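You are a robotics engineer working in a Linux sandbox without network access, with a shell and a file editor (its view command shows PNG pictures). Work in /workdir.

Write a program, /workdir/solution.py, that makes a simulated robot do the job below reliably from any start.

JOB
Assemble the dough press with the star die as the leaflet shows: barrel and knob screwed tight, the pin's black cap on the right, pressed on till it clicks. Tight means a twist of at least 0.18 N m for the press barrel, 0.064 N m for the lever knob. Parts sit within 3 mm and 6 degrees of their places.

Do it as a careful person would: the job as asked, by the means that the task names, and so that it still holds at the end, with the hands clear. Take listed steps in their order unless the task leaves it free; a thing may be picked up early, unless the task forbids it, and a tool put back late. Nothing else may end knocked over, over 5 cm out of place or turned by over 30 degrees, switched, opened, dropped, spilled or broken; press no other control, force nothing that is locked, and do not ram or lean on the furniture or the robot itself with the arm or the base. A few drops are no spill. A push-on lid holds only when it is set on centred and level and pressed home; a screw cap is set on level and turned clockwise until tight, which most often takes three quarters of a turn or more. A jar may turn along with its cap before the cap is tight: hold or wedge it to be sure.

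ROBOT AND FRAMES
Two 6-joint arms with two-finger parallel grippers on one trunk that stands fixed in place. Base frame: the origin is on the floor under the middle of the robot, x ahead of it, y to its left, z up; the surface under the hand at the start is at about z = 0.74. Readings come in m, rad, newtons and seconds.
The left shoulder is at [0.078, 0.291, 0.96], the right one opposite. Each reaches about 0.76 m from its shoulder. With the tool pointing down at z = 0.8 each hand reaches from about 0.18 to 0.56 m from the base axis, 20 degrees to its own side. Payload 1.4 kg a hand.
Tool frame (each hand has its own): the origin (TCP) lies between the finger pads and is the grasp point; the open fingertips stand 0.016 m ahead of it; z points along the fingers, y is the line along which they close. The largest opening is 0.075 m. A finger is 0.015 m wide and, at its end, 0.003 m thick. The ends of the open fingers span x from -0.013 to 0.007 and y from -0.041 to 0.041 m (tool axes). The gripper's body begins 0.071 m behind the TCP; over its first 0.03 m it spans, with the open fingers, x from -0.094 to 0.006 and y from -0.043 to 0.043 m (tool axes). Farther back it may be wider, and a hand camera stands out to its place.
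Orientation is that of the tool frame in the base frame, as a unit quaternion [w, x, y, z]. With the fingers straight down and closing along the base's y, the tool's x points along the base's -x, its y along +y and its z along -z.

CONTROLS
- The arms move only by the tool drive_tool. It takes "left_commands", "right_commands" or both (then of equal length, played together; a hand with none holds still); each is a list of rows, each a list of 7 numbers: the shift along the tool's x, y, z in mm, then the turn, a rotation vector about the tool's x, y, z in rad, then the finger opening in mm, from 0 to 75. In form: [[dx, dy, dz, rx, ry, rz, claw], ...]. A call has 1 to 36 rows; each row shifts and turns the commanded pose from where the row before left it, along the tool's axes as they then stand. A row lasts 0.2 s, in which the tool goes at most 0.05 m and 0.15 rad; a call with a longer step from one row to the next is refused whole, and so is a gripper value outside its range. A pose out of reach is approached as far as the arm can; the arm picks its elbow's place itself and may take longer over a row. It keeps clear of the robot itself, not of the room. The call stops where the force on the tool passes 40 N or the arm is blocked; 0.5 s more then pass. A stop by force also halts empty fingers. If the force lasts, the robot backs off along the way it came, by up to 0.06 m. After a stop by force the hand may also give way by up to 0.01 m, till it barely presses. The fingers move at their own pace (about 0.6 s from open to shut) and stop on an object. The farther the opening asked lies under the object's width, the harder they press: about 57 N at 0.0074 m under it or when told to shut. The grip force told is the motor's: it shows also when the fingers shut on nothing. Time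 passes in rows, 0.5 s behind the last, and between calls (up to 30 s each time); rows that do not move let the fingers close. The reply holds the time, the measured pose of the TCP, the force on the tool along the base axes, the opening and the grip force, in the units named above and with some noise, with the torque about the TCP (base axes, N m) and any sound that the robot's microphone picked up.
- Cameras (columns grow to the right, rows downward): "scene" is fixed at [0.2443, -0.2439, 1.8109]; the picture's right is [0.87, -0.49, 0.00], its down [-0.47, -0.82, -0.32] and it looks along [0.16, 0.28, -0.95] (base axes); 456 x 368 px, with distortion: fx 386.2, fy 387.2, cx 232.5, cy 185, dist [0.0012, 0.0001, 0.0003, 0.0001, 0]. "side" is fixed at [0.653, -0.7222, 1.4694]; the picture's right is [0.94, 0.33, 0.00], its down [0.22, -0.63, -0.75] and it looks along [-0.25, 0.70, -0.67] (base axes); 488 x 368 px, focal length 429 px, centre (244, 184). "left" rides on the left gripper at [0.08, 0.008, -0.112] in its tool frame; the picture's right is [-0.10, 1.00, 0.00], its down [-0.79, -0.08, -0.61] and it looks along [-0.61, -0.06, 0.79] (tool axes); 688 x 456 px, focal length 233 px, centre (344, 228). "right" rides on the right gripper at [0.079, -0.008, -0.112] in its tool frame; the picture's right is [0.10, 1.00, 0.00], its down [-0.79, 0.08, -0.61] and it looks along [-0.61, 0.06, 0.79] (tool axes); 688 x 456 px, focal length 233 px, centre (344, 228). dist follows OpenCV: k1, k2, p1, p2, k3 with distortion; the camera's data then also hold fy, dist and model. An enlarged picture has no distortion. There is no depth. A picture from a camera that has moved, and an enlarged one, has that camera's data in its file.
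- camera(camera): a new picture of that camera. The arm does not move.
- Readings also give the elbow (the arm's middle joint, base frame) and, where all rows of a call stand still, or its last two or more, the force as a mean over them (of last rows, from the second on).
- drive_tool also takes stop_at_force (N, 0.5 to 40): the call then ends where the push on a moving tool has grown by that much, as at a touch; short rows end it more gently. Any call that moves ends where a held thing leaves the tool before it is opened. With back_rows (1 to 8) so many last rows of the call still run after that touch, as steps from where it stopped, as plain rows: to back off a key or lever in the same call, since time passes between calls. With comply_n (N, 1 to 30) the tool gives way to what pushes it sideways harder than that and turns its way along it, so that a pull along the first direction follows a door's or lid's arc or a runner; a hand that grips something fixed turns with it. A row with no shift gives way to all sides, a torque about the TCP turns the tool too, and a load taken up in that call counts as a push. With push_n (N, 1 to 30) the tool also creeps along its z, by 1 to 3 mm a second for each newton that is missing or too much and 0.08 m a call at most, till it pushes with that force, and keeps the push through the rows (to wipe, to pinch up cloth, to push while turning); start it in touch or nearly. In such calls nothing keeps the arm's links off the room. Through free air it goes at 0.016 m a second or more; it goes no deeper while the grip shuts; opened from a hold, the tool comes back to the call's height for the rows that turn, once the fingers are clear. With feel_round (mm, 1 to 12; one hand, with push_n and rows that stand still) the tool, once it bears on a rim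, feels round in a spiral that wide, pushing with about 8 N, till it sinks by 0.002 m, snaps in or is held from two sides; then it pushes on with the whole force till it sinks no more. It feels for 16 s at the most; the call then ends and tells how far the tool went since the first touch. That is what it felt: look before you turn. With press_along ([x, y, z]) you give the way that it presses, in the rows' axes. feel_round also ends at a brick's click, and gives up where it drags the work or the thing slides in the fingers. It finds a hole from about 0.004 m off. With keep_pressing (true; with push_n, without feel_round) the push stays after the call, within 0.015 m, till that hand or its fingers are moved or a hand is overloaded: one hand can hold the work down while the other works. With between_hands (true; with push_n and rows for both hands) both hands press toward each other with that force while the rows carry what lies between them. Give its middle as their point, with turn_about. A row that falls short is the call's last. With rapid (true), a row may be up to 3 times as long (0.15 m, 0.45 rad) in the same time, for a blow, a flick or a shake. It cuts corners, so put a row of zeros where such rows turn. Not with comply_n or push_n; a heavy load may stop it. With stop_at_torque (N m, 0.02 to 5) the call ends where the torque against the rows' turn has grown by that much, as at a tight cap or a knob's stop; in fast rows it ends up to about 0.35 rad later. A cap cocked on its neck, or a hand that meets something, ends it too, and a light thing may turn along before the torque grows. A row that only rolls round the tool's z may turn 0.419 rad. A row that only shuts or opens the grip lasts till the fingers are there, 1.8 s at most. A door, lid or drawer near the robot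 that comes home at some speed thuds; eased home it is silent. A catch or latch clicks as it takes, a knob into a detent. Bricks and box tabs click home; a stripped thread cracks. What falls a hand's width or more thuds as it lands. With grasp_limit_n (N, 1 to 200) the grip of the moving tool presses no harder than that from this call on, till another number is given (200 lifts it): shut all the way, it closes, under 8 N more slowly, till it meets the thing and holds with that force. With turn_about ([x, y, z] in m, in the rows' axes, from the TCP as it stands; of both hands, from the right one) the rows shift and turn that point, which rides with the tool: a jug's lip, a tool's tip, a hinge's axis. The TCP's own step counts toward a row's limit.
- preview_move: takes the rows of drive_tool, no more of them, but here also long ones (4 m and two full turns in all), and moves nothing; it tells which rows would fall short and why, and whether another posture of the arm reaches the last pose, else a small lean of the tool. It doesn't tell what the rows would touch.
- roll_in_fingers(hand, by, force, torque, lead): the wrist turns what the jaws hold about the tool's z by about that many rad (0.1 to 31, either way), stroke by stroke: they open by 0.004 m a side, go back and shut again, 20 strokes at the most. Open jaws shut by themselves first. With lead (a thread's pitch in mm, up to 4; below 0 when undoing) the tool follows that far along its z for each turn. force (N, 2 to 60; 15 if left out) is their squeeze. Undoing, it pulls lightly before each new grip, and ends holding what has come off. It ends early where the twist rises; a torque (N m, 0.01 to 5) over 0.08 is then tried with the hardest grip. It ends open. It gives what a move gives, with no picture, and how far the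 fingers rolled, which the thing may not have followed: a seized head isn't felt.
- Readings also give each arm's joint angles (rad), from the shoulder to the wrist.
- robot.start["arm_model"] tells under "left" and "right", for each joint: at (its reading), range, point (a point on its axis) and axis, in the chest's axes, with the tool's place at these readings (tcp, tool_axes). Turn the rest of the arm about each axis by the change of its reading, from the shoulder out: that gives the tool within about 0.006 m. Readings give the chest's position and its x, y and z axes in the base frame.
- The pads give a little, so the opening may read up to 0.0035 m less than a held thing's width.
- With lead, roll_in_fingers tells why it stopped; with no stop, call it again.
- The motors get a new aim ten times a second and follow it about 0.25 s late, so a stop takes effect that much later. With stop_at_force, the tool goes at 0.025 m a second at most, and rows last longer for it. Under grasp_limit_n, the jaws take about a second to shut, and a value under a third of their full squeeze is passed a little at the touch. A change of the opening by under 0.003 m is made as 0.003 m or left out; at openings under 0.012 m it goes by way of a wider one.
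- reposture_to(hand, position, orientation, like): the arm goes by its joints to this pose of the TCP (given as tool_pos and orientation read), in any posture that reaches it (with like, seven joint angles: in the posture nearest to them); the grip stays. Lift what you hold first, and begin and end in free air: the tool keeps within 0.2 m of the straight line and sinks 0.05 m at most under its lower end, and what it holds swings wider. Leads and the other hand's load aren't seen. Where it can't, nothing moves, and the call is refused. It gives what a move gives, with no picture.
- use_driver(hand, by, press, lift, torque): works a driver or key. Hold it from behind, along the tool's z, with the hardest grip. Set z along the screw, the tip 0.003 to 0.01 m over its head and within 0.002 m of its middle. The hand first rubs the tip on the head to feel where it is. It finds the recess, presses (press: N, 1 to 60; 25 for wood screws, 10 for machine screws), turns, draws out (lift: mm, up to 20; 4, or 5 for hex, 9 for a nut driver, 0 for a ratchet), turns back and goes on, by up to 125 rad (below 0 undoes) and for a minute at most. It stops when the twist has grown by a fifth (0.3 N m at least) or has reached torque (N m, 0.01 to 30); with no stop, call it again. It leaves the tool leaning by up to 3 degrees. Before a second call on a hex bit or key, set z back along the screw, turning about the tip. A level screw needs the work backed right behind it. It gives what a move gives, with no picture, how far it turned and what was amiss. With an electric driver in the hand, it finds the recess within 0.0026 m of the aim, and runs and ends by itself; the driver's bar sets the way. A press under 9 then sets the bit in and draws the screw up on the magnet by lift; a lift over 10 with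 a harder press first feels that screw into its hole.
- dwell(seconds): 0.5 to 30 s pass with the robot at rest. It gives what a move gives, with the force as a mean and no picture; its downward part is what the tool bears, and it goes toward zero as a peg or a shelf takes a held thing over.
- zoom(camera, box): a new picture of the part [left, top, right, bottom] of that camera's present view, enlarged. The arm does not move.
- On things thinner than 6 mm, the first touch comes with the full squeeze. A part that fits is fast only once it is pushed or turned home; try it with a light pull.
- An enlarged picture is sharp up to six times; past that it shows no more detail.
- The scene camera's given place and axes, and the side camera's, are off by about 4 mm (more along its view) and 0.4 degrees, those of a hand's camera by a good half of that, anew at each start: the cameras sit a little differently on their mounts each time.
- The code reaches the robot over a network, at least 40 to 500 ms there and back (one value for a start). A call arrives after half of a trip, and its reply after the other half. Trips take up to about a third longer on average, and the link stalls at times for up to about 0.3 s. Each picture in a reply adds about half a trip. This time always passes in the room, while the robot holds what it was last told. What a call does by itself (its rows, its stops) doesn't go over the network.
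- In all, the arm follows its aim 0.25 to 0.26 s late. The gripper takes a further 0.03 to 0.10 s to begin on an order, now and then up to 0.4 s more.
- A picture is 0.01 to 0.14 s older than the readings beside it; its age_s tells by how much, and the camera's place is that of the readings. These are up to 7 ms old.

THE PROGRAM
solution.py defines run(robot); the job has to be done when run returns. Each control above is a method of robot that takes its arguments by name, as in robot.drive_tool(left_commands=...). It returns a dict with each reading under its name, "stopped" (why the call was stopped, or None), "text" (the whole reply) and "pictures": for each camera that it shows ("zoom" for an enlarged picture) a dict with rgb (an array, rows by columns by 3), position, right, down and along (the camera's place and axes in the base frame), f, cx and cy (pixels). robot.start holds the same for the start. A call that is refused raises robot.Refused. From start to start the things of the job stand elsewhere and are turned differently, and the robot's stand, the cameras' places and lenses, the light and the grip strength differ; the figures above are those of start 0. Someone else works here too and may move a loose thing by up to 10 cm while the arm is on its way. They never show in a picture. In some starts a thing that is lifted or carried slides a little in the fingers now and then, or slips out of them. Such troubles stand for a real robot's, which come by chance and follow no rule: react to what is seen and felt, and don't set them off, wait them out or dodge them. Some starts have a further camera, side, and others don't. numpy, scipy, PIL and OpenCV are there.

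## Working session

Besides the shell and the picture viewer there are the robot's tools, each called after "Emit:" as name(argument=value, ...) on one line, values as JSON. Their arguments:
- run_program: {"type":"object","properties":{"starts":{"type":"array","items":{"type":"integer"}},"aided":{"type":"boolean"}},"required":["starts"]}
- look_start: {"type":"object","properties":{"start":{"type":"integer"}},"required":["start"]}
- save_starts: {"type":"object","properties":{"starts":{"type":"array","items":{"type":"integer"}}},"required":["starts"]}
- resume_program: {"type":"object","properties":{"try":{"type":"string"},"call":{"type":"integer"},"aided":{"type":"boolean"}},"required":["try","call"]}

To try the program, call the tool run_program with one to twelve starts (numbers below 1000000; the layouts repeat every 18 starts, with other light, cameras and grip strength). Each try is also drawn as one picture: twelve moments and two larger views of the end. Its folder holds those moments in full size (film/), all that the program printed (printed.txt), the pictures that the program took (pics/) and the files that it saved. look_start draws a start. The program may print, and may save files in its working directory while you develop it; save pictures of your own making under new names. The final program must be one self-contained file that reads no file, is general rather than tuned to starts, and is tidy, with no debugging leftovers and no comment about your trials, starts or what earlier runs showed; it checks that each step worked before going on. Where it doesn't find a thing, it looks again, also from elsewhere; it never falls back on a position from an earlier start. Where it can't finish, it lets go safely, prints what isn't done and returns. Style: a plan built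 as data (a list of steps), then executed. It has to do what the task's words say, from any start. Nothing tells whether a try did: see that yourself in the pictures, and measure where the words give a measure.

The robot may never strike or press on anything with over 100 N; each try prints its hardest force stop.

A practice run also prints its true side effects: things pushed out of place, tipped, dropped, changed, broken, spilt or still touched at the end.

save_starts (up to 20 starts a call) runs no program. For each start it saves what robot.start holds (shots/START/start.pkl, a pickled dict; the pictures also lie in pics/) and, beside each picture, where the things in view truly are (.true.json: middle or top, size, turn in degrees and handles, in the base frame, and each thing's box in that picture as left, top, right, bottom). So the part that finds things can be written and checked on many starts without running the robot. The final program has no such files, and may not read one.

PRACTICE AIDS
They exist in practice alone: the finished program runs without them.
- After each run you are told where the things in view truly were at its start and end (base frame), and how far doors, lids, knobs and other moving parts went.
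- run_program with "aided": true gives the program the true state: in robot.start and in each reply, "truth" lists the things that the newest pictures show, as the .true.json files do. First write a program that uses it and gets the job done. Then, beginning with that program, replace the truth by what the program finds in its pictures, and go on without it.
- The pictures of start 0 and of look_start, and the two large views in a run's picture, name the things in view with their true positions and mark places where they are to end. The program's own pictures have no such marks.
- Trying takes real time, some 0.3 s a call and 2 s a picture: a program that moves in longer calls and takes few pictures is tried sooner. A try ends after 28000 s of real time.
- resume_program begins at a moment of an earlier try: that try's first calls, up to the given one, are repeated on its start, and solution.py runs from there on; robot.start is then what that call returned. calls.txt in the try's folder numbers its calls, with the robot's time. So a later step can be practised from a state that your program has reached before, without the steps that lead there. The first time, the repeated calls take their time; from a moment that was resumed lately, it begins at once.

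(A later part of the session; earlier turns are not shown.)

```bash
cd /workdir; cat src/j_handle.py src/m_plan.py; cat src/d_parts.py
```

```text
# ---------------------------------------------------------------- taking parts and putting them down

def park(cell, arm):
    goal = shift(225, 335 * SIDES[arm.hand], 1010) @ down(0, 5 * DEG)
    if np.linalg.norm(arm.tool[:3, 3] - goal[:3, 3]) > 30:
        cell.travel(arm, goal)


def approach(cell, arm, tool):
    """Travels to a pose near the work, to which the hand will also withdraw; an idle arm makes way."""
    other = cell.other(arm)
    ahead = arm.balls(np.linspace(arm.joints, arm.joints_for(tool), 8), load=arm.load).reshape(-1, 4)
    if not other.engaged and other.gaps(ahead + [0, 0, 0, 15]).min() < ROOMY:
        try:
            park(cell, other)
        except Trouble:
            park(cell, arm)
            park(cell, other)
    cell.travel(arm, tool)
    arm.exit = tool[:3, 3]


def withdraw(cell, arm):
    """Gets a hand free of the work; the fingers open unless they carry a part."""
    if not arm.part and arm.claw != arm.opening:
        cell.set_claw(arm, arm.opening)
    place, arm.exit = arm.exit, None
    if place is not None:
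        cell.move(arm, arm.line(pose(arm.tool[:3, :3], place), 12))


def let_go(cell, arm, opening):
    cell.relax(arm)
    arm.part, arm.load, arm.opening = None, None, opening
    withdraw(cell, arm)


def holds_width(arm, width):
    return abs(arm.gap - width + 1) < 4.5


def close_on(cell, arm, name, relative, see, squeeze=None):
    """Leads the open fingers onto a thing and shuts them; see tells its pose, which is checked again at the last."""
    handling, at = HANDLING[name], see()
    for _ in range(3):
        cell.settle(arm, at @ relative)
        at = see()
        if np.linalg.norm((at @ relative - arm.tool)[:3, 3]) < 3:
            break
    arm.opening = arm.claw
    cell.set_claw(arm, 0.0, grasp_limit_n=squeeze or handling.squeeze)
    if not holds_width(arm, handling.widths).any():
        raise Trouble(f"the fingers missed the {name}")
    return at


def take_on(arm, name, hold, at, relative):
    """Notes that the fingers, meant to be at a pose relative to a thing, have shut on it and drawn it to their middle."""
    held = invert(arm.tool) @ at
    arm.part, arm.hold, arm.load = name, hold, Body(SHAPES[name], shift(y=-(held @ relative)[1, 3]) @ held)


def check_load(cell, arm):
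    if not holds_width(arm, HANDLING[arm.part].widths[arm.hold]) or not cell.see_load(arm):
        raise Trouble(f"the {arm.part} is not seen in the fingers")


def pick(cell, haul):
    arm, name, handling = haul.arm, haul.name, HANDLING[haul.name]
    relative = invert(cell.loose[name]) @ haul.start

    def see():
        cell.see_loose(arm, name)
        return cell.loose[name]

    arm.claw = arm.opening = handling.wide
    approach(cell, arm, backed(haul.start, handling.lift * EZ))
    take_on(arm, name, haul.hold, close_on(cell, arm, name, relative, see), relative)
    del cell.loose[name]
    arm.exit = None
    cell.move(arm, arm.line(shift(z=handling.lift) @ arm.tool, 5 if name == "pin" else 12))
    check_load(cell, arm)


def upright_on(at, target):
    """A round part's pose moved onto a target with the least turning."""
    return pose(swing(at[:3, 2], target[:3, 2])[:3, :3] @ at[:3, :3], target[:3, 3])


def tool_for(arm, target):
    """The tool pose that brings the held part to a pose."""
    if arm.part != "lever":
        target = upright_on(arm.tool @ arm.load.at, target)
    return target @ invert(arm.load.at)


def put_down(cell, haul):
    arm, name = haul.arm, haul.name
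    approach(cell, arm, backed(haul.end, HOVER * EZ))
    cell.see_load(arm)
    cell.settle(arm, tool_for(arm, shift(z=4) @ haul.rest), within=2)
    cell.glide(arm, tool_for(arm, shift(z=-1.5) @ haul.rest), 2, free=False)
    cell.loose[name] = haul.rest
    let_go(cell, arm, HANDLING[name].wide)
    cell.see_loose(arm, name)


def find(cell, name):
    """Makes sure that a part's place is known, and notes what else has been moved."""
    if not cell.holder(name):
        Scan(cell).update()
    if not cell.knows(name) or not cell.knows("stand"):
        survey(cell, ["stand", name])


def set_aside(cell, name):
    find(cell, name)
    haul = planned(f"put the {name} aside", lambda: plan_haul(cell, name))
    if not cell.holder(name):
        pick(cell, haul)
    put_down(cell, haul)


def empty_hands(cell):
    for arm in cell.arms.values():
        if arm.part:
            set_aside(cell, arm.part)


def fetch(cell, name, seat, back, **options):
    """Brings a part to where it stands back from its seat (both in the stand's frame); returns the arm that has it."""
    def plan():
        return plan_haul(cell, name, stances_at_stand(cell, name, seat, back, HANDLING[name].slack, without=[name], **options))

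    for _ in range(5):
        find(cell, name)
        haul = planned(f"take the {name}", plan)
        if not cell.holder(name):
            pick(cell, haul)
            if is_askew(haul.arm):
                continue
        if haul.rest is None:
            approach(cell, haul.arm, shift(*cell.stand[:3, :3] @ back) @ haul.end)
            return haul.arm
        put_down(cell, haul)
    raise Trouble(f"the {name} could not be fetched")


def align(cell, arm, seat):
    """Brings the held part to a pose in the stand's frame by sight; returns the stand's pose as this hand sees it."""
    for _ in range(4):
        stand = cell.see_stand(arm)
        check_load(cell, arm)
        goal = tool_for(arm, stand @ seat)
        if np.linalg.norm(carry(arm.tool - goal, arm.tip)) < 4:
            break
        cell.settle(arm, goal, 2.0, arm.tip)
    return stand


# ---------------------------------------------------------------- the plan

def find_parts(cell):
    survey(cell, ["stand", *SEATS])


def clear_hands(cell):
    for arm in cell.arms.values():
        park(cell, arm)


# What each step does, the part that it fits, and how.
PLAN = [
    ("find the stand and the parts", None, find_parts, {}),
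    ("measure the hands against the stand", None, calibrate, {}),
    ("set the stand where both hands reach it", None, place_stand, {}),
    ("slide the dish under the shelf", "dish", slide_dish, {}),
    ("lay the star die on the neck", "die", drop_in, dict(name="die", clear=6, depth=6, hover=25)),
    ("set the barrel on the neck", "barrel", drop_in, dict(name="barrel", clear=12.2, rest=6.8)),
    ("screw the barrel tight", "barrel", screw_tight, dict(name="barrel")),
    ("put the piston in the barrel", "piston", drop_in, dict(name="piston", clear=51, depth=8, hover=18)),
    ("lay the lever in the slot", "lever", lay_lever, {}),
    ("push the pin in from the left", "pin", insert_pin, {}),
    ("press the cap on from the right till it clicks", "cap", press_cap, {}),
    ("set the knob on the stud", "knob", start_knob, {}),
    ("screw the knob tight", "knob", screw_tight, dict(name="knob")),
    ("centre the lever", "lever", centre_lever, {}),
    ("push the pin's head home", "pin", seat_pin, {}),
    ("see that the dish is still at its stop", "dish", slide_dish, {}),
    ("take the hands clear", None, clear_hands, {}),
]
TRIES = 7


def get_free(cell):
    """Takes both hands out of the work; a part that is still in the fingers stays there."""
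    for arm in cell.arms.values():
        if arm.part and not holds_width(arm, HANDLING[arm.part].widths[arm.hold]):
            arm.part, arm.load = None, None
        try:
            cell.relax(arm)
            withdraw(cell, arm)
        except Trouble as trouble:
            print(f"while withdrawing: {trouble}")


def give_up(cell):
    get_free(cell)
    for arm in cell.arms.values():
        try:
            if arm.part:
                set_aside(cell, arm.part)
            park(cell, arm)
        except Trouble as trouble:
            print(f"while letting go: {trouble}")


def recover(cell, trouble):
    get_free(cell)
    survey(cell, ["stand"])
    if isinstance(trouble, NoWay):
        make_room(cell, trouble.plan)
    elif cell.mounted:
        place_stand(cell, bearable=5.0)


def run(robot):
    cell, troubles, todo, setback = Cell(robot), [0] * len(PLAN), list(range(len(PLAN))), None
    while todo and troubles[todo[0]] < TRIES:
        words, part, action, options = PLAN[todo[0]]
        cell.troubles = troubles[todo[0]]
        try:
            if setback:
                recover(cell, setback)
            action(cell, **options)
            print(f"done: {words}")
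            todo, setback = todo[1:], None
        except (Trouble, robot.Refused) as trouble:
            print(f"trouble with '{words}': {trouble}")
            troubles[todo[0]] += 1
            undone = [i for i in range(todo[0]) if PLAN[i][1] and (PLAN[i][1] not in cell.mounted or PLAN[i][1] in cell.doubted)]
            todo, setback = sorted({*undone, *todo}), trouble
            cell.doubted.clear()
    if todo:
        give_up(cell)
        print("not done: " + "; ".join(PLAN[i][0] for i in todo))


# ---------------------------------------------------------------- the parts and the hand

# The stand's frame lies under the middle of its base, with y toward the post and x to the leaflet's right.
BASE_TOP, NECK_TOP, SLOT_FLOOR, POST_TOP = 19.6, 83.9, 168.5, 194.0
BASE_HALF = np.array([55, 107.5])
NECK_Y, POST_Y, POST_HALF, SLOT_HALF, SLOT_END = -7.8, (61.6, 97.2), 20.3, 8.45, 89.8
PIVOT = np.array([0, 77.8, 179.5])
STUD = np.array([0, -69.8, 22.0])

# Each loose part has its frame under the middle of its foot, with z along its axis.
SHAPES = {
    "stand": [Block("wood", (-55, 55), (-107.5, 107.5), (2.7, BASE_TOP), 2.0),
              Block("wood", (-20.1, 20.1), POST_Y, (BASE_TOP, SLOT_FLOOR), 1.2),
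              Block("wood", (-POST_HALF, -SLOT_HALF), POST_Y, (SLOT_FLOOR, POST_TOP), 0.8),
              Block("wood", (SLOT_HALF, POST_HALF), POST_Y, (SLOT_FLOOR, POST_TOP), 0.8),
              Block("wood", (-SLOT_HALF, SLOT_HALF), (SLOT_END, POST_Y[1]), (SLOT_FLOOR, POST_TOP)),
              Block("white", (-30.9, 30.9), (-38.6, POST_Y[0]), (60, 71.9)),
              Turned("white", [(14.8, 71.9), (21.9, 71.9), (21.9, 83), (16.5, NECK_TOP), (14.8, 82.4)], shift(y=NECK_Y), (2, 4)),
              Block("white", (28.5, 35.5), (-39.5, 26.5), (BASE_TOP, 25.6), plain=True),
              Block("white", (-35.5, -28.5), (-39.5, 26.5), (BASE_TOP, 25.6), plain=True),
              Block("white", (-28.5, 28.5), (20.3, 26.5), (BASE_TOP, 25.6), plain=True)],
    "dish": [Turned("rust", [(0, 0), (26.8, 0), (27, 21.4), (24.9, 21.4), (24.9, 2.5), (0, 2.5)], rims=(1, 2, 3))],
    "die": [Turned("yellow", [(0, 0), (14.4, 0), (14.4, 6), (21.5, 6), (21.5, 14), (20.5, 15), (0, 15)], rims=(3, 4, 5))],
    "barrel": [Turned("blue", [(22.8, 0), (27, 0), (27, 22), (24.6, 25), (24.6, 69.7), (18, 69.7), (18, 20), (22.8, 20)],
                      rims=(0, 1, 4, 5))],
    "piston": [Turned("white", [(0, 0), (16, 0), (17.4, 1.5), (17.4, 42), (12.1, 42), (12.1, 72), (9, 75), (0, 75)],
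                      rims=(1, 2, 3, 5, 6))],
    "lever": [Block("green", (-7.95, 7.95), (-84, 84), (0, STUD[2]), 0.9),
              Turned("steel", [(0, 0), (3.9, 0), (3.9, 10.7), (0, 10.7)], shift(*STUD), (2,))],
    "pin": [Turned("steel", [(0, 0), (2.5, 0), (4, 1.5), (4, 54.8), (0, 54.8)], rims=(1, 2)),
            Turned("orange", [(0, 54.8), (10.9, 54.8), (10.9, 68), (9.1, 70), (0, 70)])],
    "cap": [Turned("black", [(0, 0), (9.8, 0), (10.8, 1), (10.8, 16.1), (9, 18.1), (0, 18.1)], rims=(1, 2, 3, 4))],
    "knob": [Turned("red", [(0, 0), (8.8, 0), (14.7, 5.4), (17.1, 12.3), (17.1, 21.3), (14.9, 28.2), (9.2, 33.3), (0, 33.3)],
                    smooth=True)],
    "block": [Block("wood", (-22, 22), (-22, 22), (0, 44.7), 1.0)],
}
SHAPES["noodle die"] = [Turned("purple", SHAPES["die"][0].profile, rims=(3, 4, 5))]


def lying(height, middle, tilt=90):
    return shift(z=height) @ turn(EY, tilt * DEG) @ shift(z=-middle)


def upside_down(height):
    return shift(z=height) @ turn(EX, np.pi)


# The ways in which each thing can rest on a level surface, with its middle over the origin; the usual ones first.
UPRIGHT, IN_BLOCK = np.eye(4), shift(z=5)
RESTS = {
    "stand": [UPRIGHT],
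    "pin": [IN_BLOCK, lying(8.3, 35, 82.6)],
    "block": [UPRIGHT],
    "dish": [UPRIGHT],
    "die": [UPRIGHT],
    "barrel": [UPRIGHT, lying(25.5, 35, 93)],
    "piston": [UPRIGHT, lying(17.4, 37)],
    "lever": [UPRIGHT],
    "cap": [UPRIGHT],
    "knob": [UPRIGHT],
    "noodle die": [UPRIGHT],
}


def is_round(name, at):
    """Whether a thing at this pose looks the same from all sides."""
    return isinstance(SHAPES[name][0], Turned) and abs(at[2, 2]) > 0.99


def showing(name, at):
    """A loose thing without the piece of it that is sunk in its block."""
    return Body(SHAPES[name][1:] if name == "pin" and at[2, 2] > 0.9 else SHAPES[name], at)


# Where each part ends, in the stand's frame.
SEATS = {
    "dish": shift(0, -7, BASE_TOP),
    "die": shift(0, NECK_Y, NECK_TOP - 6),
    "barrel": shift(0, NECK_Y, 74.2),
    "piston": shift(0, NECK_Y, NECK_TOP + 9),
    "lever": shift(0, SLOT_END - 84, SLOT_FLOOR),
    "pin": shift(*PIVOT) @ turn(EY, -90 * DEG) @ shift(z=POST_HALF - 54.8),
    "cap": shift(*PIVOT) @ turn(EY, 90 * DEG) @ shift(z=POST_HALF),
    "knob": shift(0, SLOT_END - 84, SLOT_FLOOR) @ shift(*STUD),
}

# How far each part may be off its seat once it is in: shifts (mm) and turns (degrees) in its own frame.
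PLAY = {"dish": ((2, 4, 0.3), (0.5, 0.5, 0)), "die": ((0.7, 0.7, 2), (2, 2, 0)), "barrel": ((0.7, 0.7, 2), (1.5, 1.5, 0)),
        "piston": ((0.7, 0.7, 4), (1, 1, 0)), "lever": ((0.5, 2.5, 0.4), (0.7, 0.5, 2)), "pin": ((0.5, 0.5, 3), (1, 1, 0)),
        "cap": ((0.5, 0.5, 3), (1, 1, 0)), "knob": ((0.6, 0.6, 2), (1, 1, 0))}

# Sections of a finger: z, its x from and to, and its thickness at these two edges.
FINGER = np.array([(16, -6.5, 5.5, 3, 3), (-19, -40, 6, 6, 14), (-43, -86, 6, 10, 26), (-66, -92, 6, 14, 33)], float)
HAND_BALLS = np.array([(x, y, -80, 18) for x in (-82, -57, -32, -7) for y in (-34, -11, 11, 34)]
                      + [(-75, y, -95, 22) for y in (-14, 14)] + [(-44, 0, z, 38) for z in (-110, -140, -170)]
                      + [(x, 0, -122, 14) for x in (5, 25, 45, 65)] + [(88, 0, -123, 27)], float)


def finger_section(z):
    low, high, thin, thick = [np.interp(-z, -FINGER[:, 0], column) for column in FINGER[:, 1:].T]
    return np.array([(low, 0, z), (high, 0, z), (high, thick, z), (low, thin, z)])


def finger_skin():
    points = []
    for z in (16, 10, 4, -3, -11, -21, -33, -45, -56, -66):
        corners = finger_section(z)
        for a, b in zip(corners, np.roll(corners, -1, 0)):
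            points += list(np.linspace(a, b, 1 + int(np.linalg.norm(b - a) / (11 - z / 8)), endpoint=False))
    return np.array(points)


FINGER_SKIN = finger_skin()


def hand_balls(gap):
    """Balls that cover the hand, in the tool frame, with its fingers this far apart."""
    skin = np.c_[FINGER_SKIN + [0, gap / 2, 0], np.clip(-FINGER_SKIN[:, 2] / 20, 0, 3)]
    return np.r_[skin, skin * [1, -1, 1, 1], HAND_BALLS]


def hand_shapes(gap):
    """The hand as far as it hides things from its own camera."""
    pieces = [np.r_[finger_section(a), finger_section(b)] + [0, gap / 2, 0] for a, b in zip(FINGER[:, 0], FINGER[1:, 0])]
    return ([Convex("hand", piece * [1, sign, 1]) for sign in (-1, 1) for piece in pieces]
            + [Block("hand", (-96, 8), (-48, 48), (-101, -64), plain=True)])


def link_balls(frames):
    """Balls that cover the links, for a stack of joint frames."""
    local = [(1, [(0, 0, z, 48) for z in (130, 200, 264)]), (2, [(x, 0, 55, 50) for x in (50, 115, 180, 245)]),
             (3, [(40, 0, 40, 48), (74, 0, 65, 48), (74, 0, 0, 45)])]
    return np.concatenate([carry_balls(frames[i], np.array(balls, float)) for i, balls in local], -2)


# The robot's own plate and pole, and the wall with its door on the left.
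ROOM = Body([Block("hand", (-60, 145), (-410, 410), (840, 897)), Block("hand", (-35, 35), (-35, 35), (897, 1500)),
             Block("white", (-400, 1000), (468, 600), (0, 1800)), Block("white", (-400, 200), (395, 600), (995, 1050))],
            np.eye(4))
```

```bash
cd /workdir; cat src/i_grips.py; cat exp/wrap.py
```

```text
# ---------------------------------------------------------------- how the parts are held

ROLLS = turns(EZ, np.arange(24) * -15 * DEG)
HOVER = 45.0


def holds(width, point, depth, tilts, liked=25, headings=(0,), dislike=0.0):
    """Ways to hold a part: the middle of the pads, depth along the fingers, meets a point of it."""
    return [(shift(*point) @ down(heading * DEG, tilt * DEG) @ shift(2.5, 0, -depth), width, dislike + 0.003 * abs(tilt - liked))
            for tilt in tilts for heading in headings]


class Handling:
    """The ways to hold a part; those of makeshift only serve to shift it on the table."""

    def __init__(self, ways, makeshift=(), squeeze=30.0, lift=HOVER, spare=26.0, rolls=ROLLS):
        self.holds, self.widths, self.dislike = map(np.array, zip(*ways, *makeshift))
        self.proper = np.arange(len(self.holds)) < len(ways)
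        self.squeeze, self.lift, self.rolls = squeeze, lift, rolls
        self.wide, self.slack = min(self.widths[0] + spare, OPEN), self.widths[0] + 12


HANDLING = {
    "dish": Handling(holds(54, (0, 0, 14), 6, range(0, 51, 10)) + holds(54, (0, 0, 15), 9, range(0, 51, 10), dislike=0.08), squeeze=25.0),
    "die": Handling(holds(43, (0, 0, 11), 11.5, range(0, 46, 5))),
    "barrel": Handling(holds(49.5, (0, 0, 50), 4, range(-60, 141, 10))
                       + holds(49.5, (0, 0, 46), 11, range(-60, 141, 10), dislike=0.05), spare=15.0),
    "piston": Handling(holds(24, (0, 0, 66), 6, range(0, 101, 10))),
    "lever": Handling([way for y in (0, 20, -20) for way in
                       holds(16, (0, y, 11.5), 9, range(-20, 41, 10), headings=(90, -90), dislike=0.001 * abs(y))],
                      holds(8, STUD + 6 * EZ, 12, (15, 30), headings=range(0, 360, 30), dislike=0.25),
                      squeeze=45.0, rolls=ROLLS[:1]),
    "pin": Handling(holds(22, (0, 0, 63), 10, [*range(0, 56, 5), 65, 75, 85]), squeeze=60.0, lift=60.0),
    "cap": Handling(holds(22, (0, 0, 11), 10, range(0, 46, 5)), squeeze=60.0),
    "knob": Handling(holds(34, (0, 0, 18), 8, range(0, 51, 10), liked=15), spare=20.0),
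    "stand": Handling(holds(35.6, (0, 79.4, 158), 2, range(-45, 76, 15), liked=0, headings=(0, 180))
                      + holds(40.6, (0, 76, 176), 2, range(-45, 76, 15), liked=0, headings=(90, -90), dislike=0.1),
                      squeeze=60.0, lift=55.0, rolls=ROLLS[:1]),
    "post": Handling([way for z in (105, 120, 135) for way in
                      holds(35.6, (0, 79.4, z), 3, range(20, 101, 10), liked=55, headings=(180,))],
                     squeeze=40.0, spare=22.0, rolls=ROLLS[:1]),
    "press": Handling([(shift(z=70) @ down(0, tilt * DEG) @ shift(-5.5, 0, -16), 0, 0.003 * tilt) for tilt in range(10, 51, 10)]),
    "nudge": Handling([(shift(0, -2.3, 10) @ down(90 * DEG, tilt * DEG) @ turn(EZ, roll * DEG) @ shift(z=-16), 0, 0.003 * abs(tilt - 40))
                       for tilt in range(25, 66, 10) for roll in (90, -90)], rolls=ROLLS[:1]),
}


PUT_DOWN_AS = {name: [UPRIGHT] for name in SEATS} | {"barrel": RESTS["barrel"], "pin": RESTS["pin"][1:]}


def comfort(*postures):
    """A mark for a set of postures: positive if all of them keep clear of the joints' ends."""
    room = np.min([joint_room(joints) for joints in postures], 0)
    bent = np.nan_to_num(np.abs(postures[0][..., 4:]) @ [0.06, 0.04])
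    return np.where(room > 0.07, 0.5 + np.minimum(room, 0.35) - bent, 0.0)


def backed(tools, back):
    """Tool poses that stand back by a vector, less its part along the line on which the fingers close."""
    out, closing = tools.copy(), tools[..., :3, 1]
    out[..., :3, 3] += back - (closing @ back)[..., None] * closing
    return out


def rate_stances(cell, arm, tools, back, gap, without=(), tries=24):
    """Marks for tool poses (holds by rolls) that are reached along a line from back; 0 where one cannot be."""
    flat = tools.reshape(-1, 4, 4)
    postures = [arm.joints_for(backed(flat, back * share) if gap else shift(*back * share) @ flat) for share in (0, 0.4, 1)]
    marks = comfort(*postures) * (carry_balls(flat, HAND_BALLS) @ [0, 0, 1, -1] > TABLE_Z).all(1)
    rank = np.argsort(np.argsort(-marks.reshape(tools.shape[:2]), 1), 1).ravel()
    marks[rank >= tries] = 0
    for joints in postures:
        left = np.flatnonzero(marks > 0)
        if len(left):
            around, above = cell.clearance(arm, joints[left], gap, without=without, alone=True)
            marks[left] = np.where((around > 2) & (above > 1), marks[left] - 0.012 * np.maximum(12 - around, 0) / 2, 0)
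    return marks.reshape(tools.shape[:2])


class Stances:
    """For a part at a pose, the best tool pose and its mark for each arm and hold.

    The tool must also be able to turn the part clockwise by sweep steps. After troubles, the marks vary by chance.
    """

    def __init__(self, cell, name, at, back, gap, without=(), tries=24, sweep=0, hand=None):
        handling, self.at = HANDLING[name], at
        tools = at @ handling.rolls[None] @ handling.holds[:, None]
        marks = np.array([rate_stances(cell, arm, tools, back, gap, without, tries)
                          if hand in (None, arm.hand) and arm.part in (None, name) else np.zeros(tools.shape[:2])
                          for arm in cell.arms.values()])
        marks = np.min([np.roll(marks, -i, 2) for i in range(sweep + 1)], 0)
        marks *= 1 - 0.05 * min(cell.troubles, 4) * cell.random.random(marks.shape)
        self.marks = np.where(marks.max(2) > 0, marks.max(2) - handling.dislike, 0)
        self.tools = tools[np.arange(len(tools)), marks.argmax(2)]


def pick_stances(cell, name):
    return Stances(cell, name, cell.loose[name], HANDLING[name].lift * EZ, HANDLING[name].wide)


def stances_at_stand(cell, name, at, back, gap, **options):
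    """The stances for a pose and a way back from it that are given in the stand's frame."""
    return Stances(cell, name, cell.stand @ at, cell.stand[:3, :3] @ back, gap, **options)


def best_stance(cell, purpose, name, at, back, gap, **options):
    """The best arm for work at a pose in the stand's frame, and its tool pose relative to that one."""
    def plan():
        stances = stances_at_stand(cell, name, at, back, gap, **options)
        index = np.unravel_index(stances.marks.argmax(), stances.marks.shape)
        if stances.marks[index] <= 0:
            return None
        return list(cell.arms.values())[index[0]], invert(stances.at) @ stances.tools[index]

    return planned(purpose, plan)


def in_the_way(cell, name):
    """What a part that is put down has to keep clear of, the way of the dish into the stand included."""
    lane = Body([Block("white", (-45, 45), (-170, -100), (0, 60))], cell.stand)
    return cell.bodies([name]) + cell.clutter + cell.reserved + [cell.backdrop, ROOM] + [lane] * ("dish" not in cell.mounted)


def free_spots(cell, name, radius):
    """Places where a part can be put down for a new grip: one near each arm and one between them."""
    grid = np.array(list(itertools.product(range(290, 561, 15), range(-330, 331, 15), [TABLE_Z + 12])), float)
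    room = np.min([thing.gaps(points_as_balls(grid, radius + 25.0)) for thing in in_the_way(cell, name)], 0)
    room = np.minimum(room, on_grid(cell.inland, grid) - radius - 40)
    reach = np.array([np.hypot(grid[:, 0] - 60, grid[:, 1] - 300 * side) for side in SIDES.values()])
    strains = [np.abs(reach[0] - 350), np.abs(reach[1] - 350), reach.max(0) - 350]
    return [grid[np.argmax(np.minimum(room, 20) + 10 * np.minimum(room + 12, 0) - 0.25 * strain), :2] for strain in strains]


def resting_places(cell, name):
    """The stances at poses in which a part can be put down."""
    radius = {"lever": 60, "barrel": 35, "pin": 35, "piston": 30}.get(name, 22)
    poses = [on_table(x, y, yaw) @ rest for x, y in free_spots(cell, name, radius) for rest in PUT_DOWN_AS[name]
             for yaw in ([0] if is_round(name, rest) else np.arange(0, 360, 20) * DEG)]
    things = in_the_way(cell, name)
    return [Stances(cell, name, at, HOVER * EZ, HANDLING[name].wide, [name], tries=2)
            for at in poses if min(thing.gaps(Body(SHAPES[name], at).balls()).min() for thing in things) > 10]


class Haul:
    """One arm's way with a part: the hold, the tool poses at both ends, and where it rests if this is not yet its seat."""

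    def __init__(self, cell, name, start, end, marks, rest=None):
        index = np.unravel_index(marks.argmax(), marks.shape)
        self.name, self.arm, self.hold, self.mark = name, list(cell.arms.values())[index[0]], index[1], marks.max()
        self.start, self.end, self.rest = start.tools[index] if start else None, end.tools[index], rest


def plan_haul(cell, name, seat=None):
    """The next haul that brings a part to the stances at its seat, by way of up to two rests; with no seat, to any rest."""
    handling, holder = HANDLING[name], cell.holder(name)
    if holder:
        start, first = None, np.outer([arm is holder for arm in cell.arms.values()], np.arange(len(handling.holds)) == holder.hold)
    elif name in cell.loose:
        start = pick_stances(cell, name)
        first = start.marks
    else:
        raise Trouble(f"the {name} is lost")
    hauls, onward = [], seat.marks * handling.proper if seat else np.ones(first.shape)
    if first.max() <= 0 or onward.max() <= 0:
        return None
    if seat:
        hauls.append(Haul(cell, name, start, seat, np.minimum(first, onward) * (0.1 if holder and is_askew(holder) else 1)))
        if hauls[0].mark > 0.4:
            return hauls[0]
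    rests = resting_places(cell, name)
    for _ in range(2 if seat else 1):
        through = [np.minimum(rest.marks, np.minimum(rest.marks, onward).max()) * 0.75 for rest in rests]
        hauls += [Haul(cell, name, start, rest, np.minimum(first, marks), rest.at) for rest, marks in zip(rests, through)]
        onward = np.max(through + [onward], 0)
    return max((haul for haul in hauls if haul.mark > 0), key=lambda haul: haul.mark, default=None)


def is_askew(arm):
    """Whether a held part has slid far from its hold."""
    hold = HANDLING[arm.part].holds[arm.hold]
    grip = invert(arm.load.at)
    if arm.part == "lever":
        return np.linalg.norm(step_between(hold, grip) * [1, 1, 1, 30, 30, 30]) > 10
    return abs(grip[2, 3] - hold[2, 3]) > 7 or angle_between(grip[2, :3], hold[2, :3]) > 18 * DEG
import pickle, time, os, sys, traceback, builtins
from PIL import Image
np.set_printoptions(precision=2,suppress=True,linewidth=200)
LOG=open('log.txt','w')
NOW=[0.0]; CALLS=[0]; TRUTH={}; NPIC=[0]; CPU0=time.process_time()
def log(*a): builtins.print(f'[{CALLS[0]} {NOW[0]:.0f}s]',*a,file=LOG,flush=True)
def print(*a):
    log('PRINT',*a)
    if not str(a[0]).startswith('done'): builtins.print(f'[{CALLS[0]} {NOW[0]:.0f}s]',*a)
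def v6(v): return (np.array(v)*[1,1,1,1/DEG,1/DEG,1/DEG]).round(1)
NAMES={'stand':'press stand','dish':'catch dish','die':'star die','barrel':'press barrel','piston':'press piston','lever':'press lever','block':'pin block','cap':'pin cap','knob':'lever knob','pin':'pivot pin','noodle die':'noodle die'}
class Spy:
    def __init__(s,r):
        s.r=r; s.start=r.start; s.Refused=r.Refused; s.take(r.start)
    def take(s,rep):
        if 'time_s' in rep: NOW[0]=rep['time_s']
        for t in rep.get('truth') or []:
            old=TRUTH.get(t['name']); TRUTH[t['name']]=t
            if old and 'centre' in t:
                d=1000*np.linalg.norm(np.subtract(t['centre'],old['centre'])); held=[NAMES.get(a.part) for a in CELL[0].arms.values()] if CELL else []
                if d>4 and t['name'] not in held: log('  TRUE-MOVE',t['name'],f'{d:.0f} mm to',(1000*np.array(t['centre'])).round(),'tilt',t.get('tilt'))
    def __getattr__(s,n):
        f=getattr(s.r,n)
        def call(**k):
            CALLS[0]+=1; rep=f(**k); s.take(rep)
            if rep.get('stopped'): log('STOP',n,rep['stopped'][:140])
            for line in rep.get('text','').split('\n'):
                if n not in('camera','zoom') and not line.startswith(('left','right','time','chest','truth','stopped in')) and line.strip(): log('  text:',line[:200])
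            if n=='drive_tool':
                builtins.print(CALLS[0],{x:y for x,y in k.items() if 'commands' not in x},*[f"{h} n{len(k[h+'_commands'])} claw {k[h+'_commands'][-1][6]:.0f} pos {1000*np.array(rep[h+'_tool_pos'])} F {np.array(rep[h+'_force'])} T {np.array(rep[h+'_torque'])} gap {1000*rep[h+'_finger_gap']:.1f} grip {rep[h+'_grasp_force']}" for h in SIDES if h+'_commands' in k],file=MOVES,flush=True)
            return rep
        return call
MOVES=open('moves.txt','w'); CELL=[]
def draw(view,body,others):
    im=view.rgb.clip(0,255).astype(np.uint8)
    o=Outline(view,body,list(others),4,4.0)
    if len(o.points):
        g,m=o.nearest(np.zeros(len(o.points)),1.5)
        for p,mm,w in zip(o.pixels,m,o.worth):
            cv2.circle(im,tuple(np.rint(p*16).astype(int)),14,((0,255,0) if w==1 else (0,255,255)) if mm>0.25 else (255,0,255),-1,cv2.LINE_AA,4)
    return im
os.makedirs('fits',exist_ok=True); NFIT=[0]
def shape_name(shapes):
    for n,sh in SHAPES.items():
        if sh is shapes: return n
        if len(shapes)==1 and shapes[0] is sh[-1]: return n+'-'
    return ('hand',float(shapes[-2].corners[:,1].min()*2))
_fit=Fit.__init__
def fit_init(s,views,body,modes,others=(),*a,**k):
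    _fit(s,views,body,modes,others,*a,**k)
    name=shape_name(body.shapes); NFIT[0]+=1; tag=f'{NFIT[0]:04d}_{name}'.replace(' ','_')
    log('     fit',tag,'ok ' if s.good else 'BAD',f'sup {s.support:.2f} cov {s.cover:.2f} n {s.count} f {views[0].f[0]:.0f}','moved',v6(step_between(body.at,s.at)),'sd',v6(np.sqrt(np.diag(s.remaining))),sys._getframe(1).f_code.co_name)
    v=views[0]
    pickle.dump(dict(call=getattr(v,'call',None),at=v.at,f=v.f,centre=v.centre,table=v.table,name=name,guess=body.at,modes=modes,result=s.at,others=[(shape_name(o.shapes),o.at) for o in others]),open(f'fits/{tag}.pkl','wb'))
Fit.__init__=fit_init
_picture=Cell.picture
def picture(s,*a,**k):
    v=_picture(s,*a,**k); v.call=CALLS[0]; return v
Cell.picture=picture; BASE=[0]
def brief(x):
    if isinstance(x,Arm): return x.hand
    if isinstance(x,(str,int,bool)) or x is None: return str(x)
    if isinstance(x,(float,np.floating)): return f'{x:.2f}'
    if isinstance(x,np.ndarray): return str(v6(np.r_[x[:3,3],rotvec(x)])) if x.shape==(4,4) else str(x.round(1)) if x.size<7 else '..'
    if isinstance(x,tuple): return '('+', '.join(map(brief,x))+')'
    if isinstance(x,Haul): return f'<{x.name} {x.arm.hand} hold {x.hold} mark {x.mark:.2f} rest {None if x.rest is None else x.rest[:3,3].round()}>'
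    return '' if isinstance(x,Cell) else '..'
DEPTH=[0]
def trace(name,args=True):
    f=globals()[name]
    def g(*a,**k):
        DEPTH[0]+=1
        try: r=f(*a,**k)
        finally: DEPTH[0]-=1
        extra=''
        if name in('slide','wiggle'): extra='off '+str(carry(invert(a[2])@a[1].tool,a[1].tip).round(1))
        if name=='stroke': extra=f'T {a[1].torque} angle {r[0]/DEG:.0f}'
        log(' '*DEPTH[0],name,*[brief(x) for x in a if not(isinstance(x,np.ndarray) and x.shape==(4,4))],'->',brief(r),extra); return r
    globals()[name]=g
for _n in TRACED if 'TRACED' in globals() else 'plan_haul pick put_down carry_stand survey enter bottom slide wiggle inspect nudge hold_post advance_pin touch_pin stroke_plan stroke see_threaded look_from make_room'.split():
    if _n in globals(): trace(_n)
_tr=Trouble.__init__
def tr_init(s,*a):
    _tr(s,*a); log('TROUBLE',a[0],'<'.join(f.name for f in traceback.extract_stack()[-2::-1] if f.name not in('g','step','run','planned') and f.name[0] not in '_<'))
Trouble.__init__=tr_init
def enc(x):
    if isinstance(x,Spy): return ('spy',)
    if isinstance(x,Calibration) and enc.cal: return ('cal',)
    if isinstance(x,list) and x and any(x is s for s in SHAPES.values()): return ('shapes',shape_name(x))
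    if type(x).__name__ in globals() and type(x).__module__==Cell.__module__:
        if isinstance(x,Calibration): enc.cal=True
        return ('obj',type(x).__name__,{k:enc(v) for k,v in vars(x).items()})
    if isinstance(x,dict): return ('dict',{k:enc(v) for k,v in x.items()})
    if isinstance(x,list): return ('list',[enc(v) for v in x])
    return ('raw',x)
def dec(t,spy):
    if t[0]=='spy': return spy
    if t[0]=='cal': return dec.cal
    if t[0]=='shapes': return SHAPES[t[1]]
    if t[0]=='dict': return {k:dec(v,spy) for k,v in t[1].items()}
    if t[0]=='list': return [dec(v,spy) for v in t[1]]
    if t[0]=='raw': return t[1]
    c=globals()[t[1]]; o=c.__new__(c)
    if t[1]=='Calibration': dec.cal=o
    o.__dict__.update({k:dec(v,spy) for k,v in t[2].items()}); return o
def save(cell,i):
    enc.cal=False
    pickle.dump(dict(cell=enc(cell),calls=CALLS[0],step=i,truth=TRUTH),open(f'cp_{CALLS[0]}.pkl','wb'))
def true_report(cell):
    s=TRUTH.get('press stand')
    if not s: return
    S=on_table(*1000*np.array(s['centre'][:2]),s['yaw']*DEG)
    log('  true stand',placing(S)*[1,1,1/DEG],'believed',placing(cell.stand)*[1,1,1/DEG],*[f"{n} {carry(invert(S),1000*np.array(TRUTH[NAMES[n]]['centre'])).round(1)}" for n in list(cell.mounted)[-2:] if NAMES[n] in TRUTH])
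_run=run
def run(robot):
    spy=Spy(robot); skip=set(); _Cell=Cell.__init__
    if RESUME:
        d=pickle.load(open(RESUME,'rb')); spy.start=pickle.load(open(os.path.dirname(RESUME)+'/start.pkl','rb')); CALLS[0]=d['calls']; TRUTH.update(d['truth']); skip=set(range(d['step']))
    pickle.dump(spy.start,open('start.pkl','wb'))
    def init(s,r):
        _Cell(s,r); CELL.append(s)
        if RESUME: s.__dict__.update(dec(d['cell'],spy).__dict__)
    Cell.__init__=init
    for i,entry in enumerate(PLAN):
        def step(cell,i=i,action=entry[2],**o):
            if i in skip or i>LAST and i<len(PLAN)-1: return skip.discard(i)
            log('STEP',i,PLAN[i][0],f'cpu {time.process_time()-CPU0:.0f}'); save(cell,i)
            action(cell,**o); true_report(cell)
        PLAN[i]=(*entry[:2],step,*entry[3:])
    try: _run(spy)
    except Exception:
        log(traceback.format_exc()); builtins.print(traceback.format_exc()[-900:])
    builtins.print('end',CALLS[0],f'{NOW[0]:.0f}s cpu {time.process_time()-CPU0:.0f}')
```

```bash
cd /workdir; cat tools/lg.sh; tools/lg.sh runs/030_start5 380 430 | grep -v "stops so far" | cut -c1-220; awk '$1>=392 && $1<=422' runs/030_start5/moves.txt | cut -c1-330
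```

```text
#!/bin/bash
# lg.sh run from to [f]   log between calls; with f also good fits
awk -v a=$2 -v b=$3 '{n=substr($1,2)+0; if(n>=a&&n<=b) print}' /workdir/runs/$1/log.txt | if [ -z "$4" ]; then grep -v -E "fit [0-9]+_[a-z_-]+ ok|locate$"; else grep -v "locate$" | sed -E 's/ sd \[[^]]*\]//'; fi | grep -v "PRINT done" | sed -E 's/ +/ /g; s/\[ /[/g; s/ \]/]/g; s/ -> None//' | cut -c1-190
392 {} left n4 claw 0 pos [534.3 112.1 924.4] F [-2.  -0.6  0.5] T [-0.01  0.   -0.03] gap 0.0 grip 44.2
393 {} left n3 claw 0 pos [534.7 110.8 925. ] F [-3.3 -0.1  0.2] T [0.02 0.01 0.02] gap 0.0 grip 43.7
394 {} left n8 claw 0 pos [532.2  99.7 927.7] F [2.6 0.6 0.2] T [-0.01  0.01  0.02] gap 0.0 grip 43.8
395 {} left n4 claw 0 pos [532.  100.9 924.1] F [1.5 1.1 0.5] T [0.02 0.01 0.02] gap 0.0 grip 43.6
396 {} left n3 claw 0 pos [532.4 101.2 924.2] F [0.6 0.4 0.4] T [ 0.    0.02 -0.04] gap 0.0 grip 44.0
399 {} right n5 claw 0 pos [501.3  -7.2 925.5] F [0.7 0.  1.5] T [0.01 0.05 0.01] gap 21.0 grip 56.9
400 {} right n4 claw 0 pos [500.3  -8.5 924.1] F [ 0.3 -0.1 -0.5] T [-0.05 -0.01  0.05] gap 21.0 grip 57.4
403 {} right n8 claw 0 pos [503.3   1.1 925.6] F [-1.7 -1.4  1.1] T [-0.01 -0.07  0.03] gap 21.0 grip 56.8
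404 {} right n9 claw 0 pos [506.6   9.2 924.8] F [-2.7 -2.8 -0.1] T [-0.01 -0.03  0.02] gap 21.0 grip 56.4
405 {} right n5 claw 0 pos [507.    9.2 925. ] F [-1.9 -3.5 -0.4] T [ 0.03 -0.03  0.04] gap 21.0 grip 57.0
406 {} right n3 claw 0 pos [507.2   8.8 924.9] F [-1.6 -2.4  1.2] T [-0.01  0.    0.  ] gap 21.0 grip 57.0
407 {} left n3 claw 0 pos [536.6 108.7 924.1] F [ 1.2  3.4 -0.5] T [-0.01  0.   -0.01] gap 0.0 grip 44.0 right n3 claw 0 pos [506.2   9.6 925.3] F [-1.5 -3.8 -0.4] T [0.02 0.01 0.02] gap 21.0 grip 56.7
408 {} left n3 claw 0 pos [536.1 107.8 924.3] F [ 1.2  5.9 -0.1] T [ 0.   -0.01  0.02] gap 0.0 grip 43.6 right n3 claw 0 pos [505.4  10.5 925.4] F [-0.8 -6.  -1.2] T [-0.05 -0.03 -0.02] gap 21.0 grip 57.1
409 {} left n3 claw 0 pos [535.7 106.8 924.7] F [ 4.3  8.9 -0.3] T [0.04 0.   0.01] gap 0.0 grip 43.9 right n3 claw 0 pos [504.7  11.4 925.9] F [-3.  -7.  -0.5] T [-0.01 -0.05 -0.01] gap 21.0 grip 56.6
410 {} left n3 claw 0 pos [535.5 105.9 925.3] F [ 3.6 12.  -0.5] T [ 0.   -0.04  0.07] gap 0.0 grip 43.7 right n3 claw 0 pos [504.7  12.  926.2] F [ -3.8 -12.   -0.2] T [-0.03 -0.03  0.03] gap 21.0 grip 56.8
411 {} left n3 claw 0 pos [535.4 105.2 925.5] F [ 1.3 14.1 -0.8] T [ 0.07 -0.06  0.05] gap 0.0 grip 44.3 right n3 claw 0 pos [504.4  12.5 926.6] F [ -4.  -14.8  -0.6] T [-0.08  0.01  0.01] gap 21.0 grip 56.6
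412 {} left n3 claw 0 pos [535.8 104.  926. ] F [ 5.4 15.8  0.3] T [ 0.14 -0.02  0.07] gap 0.0 grip 43.9 right n3 claw 0 pos [503.9  13.2 927.1] F [ -4.  -16.8  -0.4] T [-0.02  0.01 -0.04] gap 21.0 grip 56.9
413 {} left n3 claw 0 pos [535.3 102.7 926.6] F [ 6.5 20.2  0.3] T [ 0.1  -0.04  0.1 ] gap 0.0 grip 43.7 right n3 claw 0 pos [503.4  14.1 927.1] F [ -5.1 -20.1  -0.1] T [-0.1   0.03 -0.04] gap 21.0 grip 56.8
414 {} left n3 claw 0 pos [535.5 101.4 927.1] F [ 7.5 22.3 -0.1] T [ 0.16 -0.07  0.16] gap 0.0 grip 44.1 right n3 claw 0 pos [503.   14.7 927.7] F [ -6.2 -23.2  -1.4] T [-0.08  0.   -0.01] gap 21.0 grip 56.9
415 {} left n3 claw 0 pos [542.6 105.8 919.4] F [ 0.8  1.5 -0.5] T [ 0.01  0.   -0.02] gap 0.0 grip 44.0 right n3 claw 0 pos [506.3  11.6 925.3] F [ 0.3 -0.3 -0.3] T [-0.02  0.    0.03] gap 21.0 grip 56.4
416 {} left n6 claw 0 pos [493.5  54.2 965.7] F [-2.1  0.6  0.5] T [-0.07  0.    0.05] gap 0.0 grip 0.1 right n6 claw 0 pos [487.9  39.2 927.6] F [-0.9 -3.  -0.4] T [-0.2   0.01 -0.02] gap 21.0 grip 57.0
417 {} left n6 claw 0 pos [536.5 112.5 928. ] F [ 0.9  1.1 -0.5] T [-0.01  0.03 -0.01] gap 0.0 grip 0.1 right n6 claw 0 pos [492.2  24.3 924.9] F [-0.4  2.4 -0.2] T [ 0.03 -0.02  0.16] gap 21.0 grip 56.5
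418 {} right n1 claw 34 pos [501.6  15.1 924.7] F [0.6 0.4 0.3] T [-0.06  0.03 -0.04] gap 33.9 grip 0.0
419 {} right n4 claw 34 pos [489.8 -13.  924.3] F [ 1.2  0.9 -0.3] T [-0.01  0.02  0.02] gap 33.9 grip 0.0
420 {} left n2 claw 0 pos [536.8 130.6 918.9] F [-1.8 -0.4  0. ] T [ 0.04 -0.02  0.01] gap 0.0 grip 0.1
422 {} right n19 claw 34 pos [ 225.  -328.7 1010.8] F [0.  0.3 0.2] T [ 0.03  0.01 -0.02] gap 33.9 grip 0.0awk: fatal: cannot open file `/workdir/runs/runs/030_start5/log.txt' for reading: No such file or directory
```

```bash
cd /workdir; tools/lg.sh 030_start5 375 425 f | grep -v "stops so far" | cut -c1-220; ls runs/030_start5 runs/030_start5/film; ls runs/030_start5/pics | tail -30 | tr '\n' ' '
```

```text
[376 596s] fit 0141_stand ok sup 0.95 cov 0.92 n 617 f 408 moved [-1.9 0.1 -0.2 -0.1 -0.1 0.3] sight
[377 596s] fit 0142_pin ok sup 0.96 cov 0.79 n 165 f 699 moved [0.2 -0. 0.1 0.4 -1.1 -0.] see_mounted
[377 596s] inspect pin left .. -> (left, [0.2 -0. 3.1 0.4 -1.1 -0.]) 
[377 596s] true stand [445. 70. -104.] believed [445.17 64.46 -104.45] lever [0.5 6.3 184.] pin [-2.9 77.6 179.]
[377 596s] STEP 10 press the cap on from the right till it clicks cpu 33
[378 596s] plan_haul cap .. -> <cap right hold 5 mark 0.66 rest None> 
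[379 601s] TRUE-MOVE lever knob 65 mm to [469. -153. 757.] tilt 0
[380 601s] fit 0143_cap ok sup 0.98 cov 0.84 n 179 f 699 moved [-2.6 -3.7 0. -0.1 0. -0.] sight
[384 606s] fit 0144_cap ok sup 0.97 cov 0.78 n 213 f 699 moved [0.7 1.3 0.1 -0.1 -0. -0.] sight
[387 610s] fit 0145_cap ok sup 0.87 cov 0.76 n 270 f 1162 moved [-0.1 -0.2 0.4 -0.4 -0.1 -0.] see_load
[387 610s] pick <cap right hold 5 mark 0.66 rest None> 
[390 616s] fit 0146_stand ok sup 0.96 cov 0.94 n 684 f 415 moved [-1.1 0.3 0.3 -0. -0. 0.2] sight
[396 627s] touch_pin -> (left, [5.5 0. 16.]) 
[397 627s] fit 0147_stand ok sup 0.91 cov 0.93 n 658 f 420 moved [0.6 2. -0.8 -0.4 0.1 -0.5] sight
[398 627s] fit 0148_cap ok sup 0.92 cov 0.81 n 237 f 1162 moved [-0.8 -0.1 -0.1 0.1 0.2 0.] see_load
[401 631s] fit 0149_stand ok sup 0.91 cov 0.93 n 642 f 410 moved [-0.8 -0.5 0.7 -0.1 0.2 0.] sight
[402 631s] fit 0150_cap ok sup 0.90 cov 0.78 n 235 f 1168 moved [0. 0.1 -0.1 0. 0. 0.] see_load
[403 634s] slide right off [-1.7 1.9 1.8]
[403 634s] enter right 14.20 6 -> [516.5 25.1 919.7 80. 61.9 -79.9] 
[404 637s] TRUE-MOVE pivot pin 9 mm to [524. 63. 919.] tilt 90
[404 637s] slide right 2.00 off [-0.8 3.2 4.5]
[405 639s] slide right 2.00 off [-1. 3.6 4.4]
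[405 639s] bottom right -> 1.36 
[415 652s] STOP drive_tool stopped in row 3 (left hand): the arm was blocked (hand on something outside); the commanded pose is now the measured one
[416 655s] TRUE-MOVE press stand 27 mm to [430. 92. 839.] tilt 3
[416 655s] TRUE-MOVE catch dish 30 mm to [418. 93. 773.] tilt 3
[416 655s] TRUE-MOVE star die 28 mm to [422. 94. 828.] tilt 3
[416 655s] TRUE-MOVE press piston 29 mm to [423. 96. 872.] tilt 3
[416 655s] TRUE-MOVE press lever 33 mm to [437. 98. 926.] tilt 3
[416 655s] TRUE-MOVE pivot pin 21 mm to [506. 78. 921.] tilt 89
[416 655s] TRUE-MOVE press barrel 27 mm to [423. 94. 852.] tilt 3
[416 655s] TRUE-MOVE pin cap 32 mm to [499. 47. 922.] tilt 89
[416 655s] STOP drive_tool stopped in row 6 (left hand): the force on the tool passed its limit at 40 N (the readings are from after the stop); the commanded pose is n
[416 655s] text: heard: snap
[417 657s] TRUE-MOVE press stand 10 mm to [430. 82. 837.] tilt 0
[417 657s] TRUE-MOVE catch dish 7 mm to [419. 86. 771.] tilt 0
[417 657s] TRUE-MOVE star die 10 mm to [423. 85. 825.] tilt 0
[417 657s] TRUE-MOVE press piston 11 mm to [423. 85. 870.] tilt 0
[417 657s] TRUE-MOVE press lever 14 mm to [436. 84. 924.] tilt 0
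[417 657s] TRUE-MOVE pivot pin 10 mm to [506. 68. 919.] tilt 89
[417 657s] TRUE-MOVE press barrel 10 mm to [423. 84. 850.] tilt 0
[417 657s] TRUE-MOVE pin cap 10 mm to [499. 37. 920.] tilt 89
[420 661s] true stand [430. 82. -102.] believed [446.48 64.35 -104.62] pin [-2.1 77.2 179.] cap [29.5 77.8 179.]
[420 661s] STEP 11 set the knob on the stud cpu 34
[421 661s] plan_haul knob .. -> <knob left hold 4 mark 0.69 rest None> 
[424 674s] fit 0151_knob BAD sup 0.00 cov 0.00 n 196 f 697 moved [0. -0.4 0. 0. -0. 0.] sight
[424 674s] TROUBLE the knob is not where it was see_loose<see<close_on<pick<fetch<start_knob
[424 674s] PRINT trouble with 'set the knob on the stud': the knob is not where it was
runs/030_start5:
calls.txt
cp_0.pkl
cp_107.pkl
cp_127.pkl
cp_153.pkl
cp_21.pkl
cp_225.pkl
cp_248.pkl
cp_320.pkl
cp_34.pkl
cp_377.pkl
cp_420.pkl
cp_48.pkl
cp_81.pkl
film
film.png
fits
log.txt
moves.txt
pics
printed.txt
solution.py
start.pkl

runs/030_start5/film:
00_0s.png
01_37s.png
02_73s.png
03_107s.png
04_156s.png
05_197s.png
06_262s.png
07_367s.png
08_470s.png
09_547s.png
10_630s.png
11_704s.png
407_zoom.json 407_zoom.png 408_zoom.json 408_zoom.png 415_zoom.json 415_zoom.png 416_zoom.json 416_zoom.png 417_scene.json 417_scene.png 419_zoom.json 419_zoom.png 423_zoom.json 423_zoom.png 426_zoom.json 426_zoom.png 429_zoom.json 429_zoom.png 436_zoom.json 436_zoom.png 437_zoom.json 437_zoom.png 441_zoom.json 441_zoom.png 442_zoom.json 442_zoom.png 461_scene.json 461_scene.png 464_zoom.json 464_zoom.png 
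```

```bash
cd /workdir/tools; cat fv.py | head -40; python3 fv.py 030_start5 2 1.0 146 147 149 150
```

```text
# fv.py run cols scale fitnumbers/callnumbers(c123)... -> view/a.png
from bp import *
import sys
def load(run,n):
    p=glob.glob(f'/workdir/runs/{run}/fits/{int(n):04d}_*.pkl')[0]; d=pickle.load(open(p,'rb'))
    v=View.__new__(View); v.rgb=pic(run,d['call']).astype(np.float32); v.at,v.f,v.centre,v.table=d['at'],d['f'],d['centre'],d['table']; v.size=np.array(v.rgb.shape[1::-1])
    sh=lambda n: hand_shapes(n[1]) if isinstance(n,tuple) else SHAPES[n[:-1]][-1:] if n.endswith('-') else SHAPES[n]
    d['view']=v; d['others']=[Body(sh(n),at) for n,at in d['others']]; d['shapes']=sh(d['name']); return d
def pic(run,call):
    files=sorted((f for f in glob.glob(f'/workdir/runs/{run}/pics/*.png') if '/000_' not in f),key=lambda f:int(f.split('/')[-1].split('_')[0]))
    calls=[int(l.split()[0]) for l in open(f'/workdir/runs/{run}/calls.txt') if l.split()[-1] in('zoom','camera')]
    calls=calls[len(calls)-len(files):]
    return np.array(Image.open(files[calls.index(call)]).convert('RGB'))
if __name__=='__main__':
    run=sys.argv[1]; ims=[]; k=float(sys.argv[3])
    for a in sys.argv[4:]:
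        if '_' in a: run=a; continue
        if a[0]=='c': im=pic(run,int(a[1:]))
        else: d=load(run,a); im=draw(d['view'],[Body(d['shapes'],d['result'])],d['others'],1)
        im=cv2.resize(im,None,fx=k,fy=k,interpolation=cv2.INTER_AREA); cv2.putText(im,a,(3,14),0,0.5,(255,255,0),1); ims.append(im)
    sheet(ims,int(sys.argv[2]))
```

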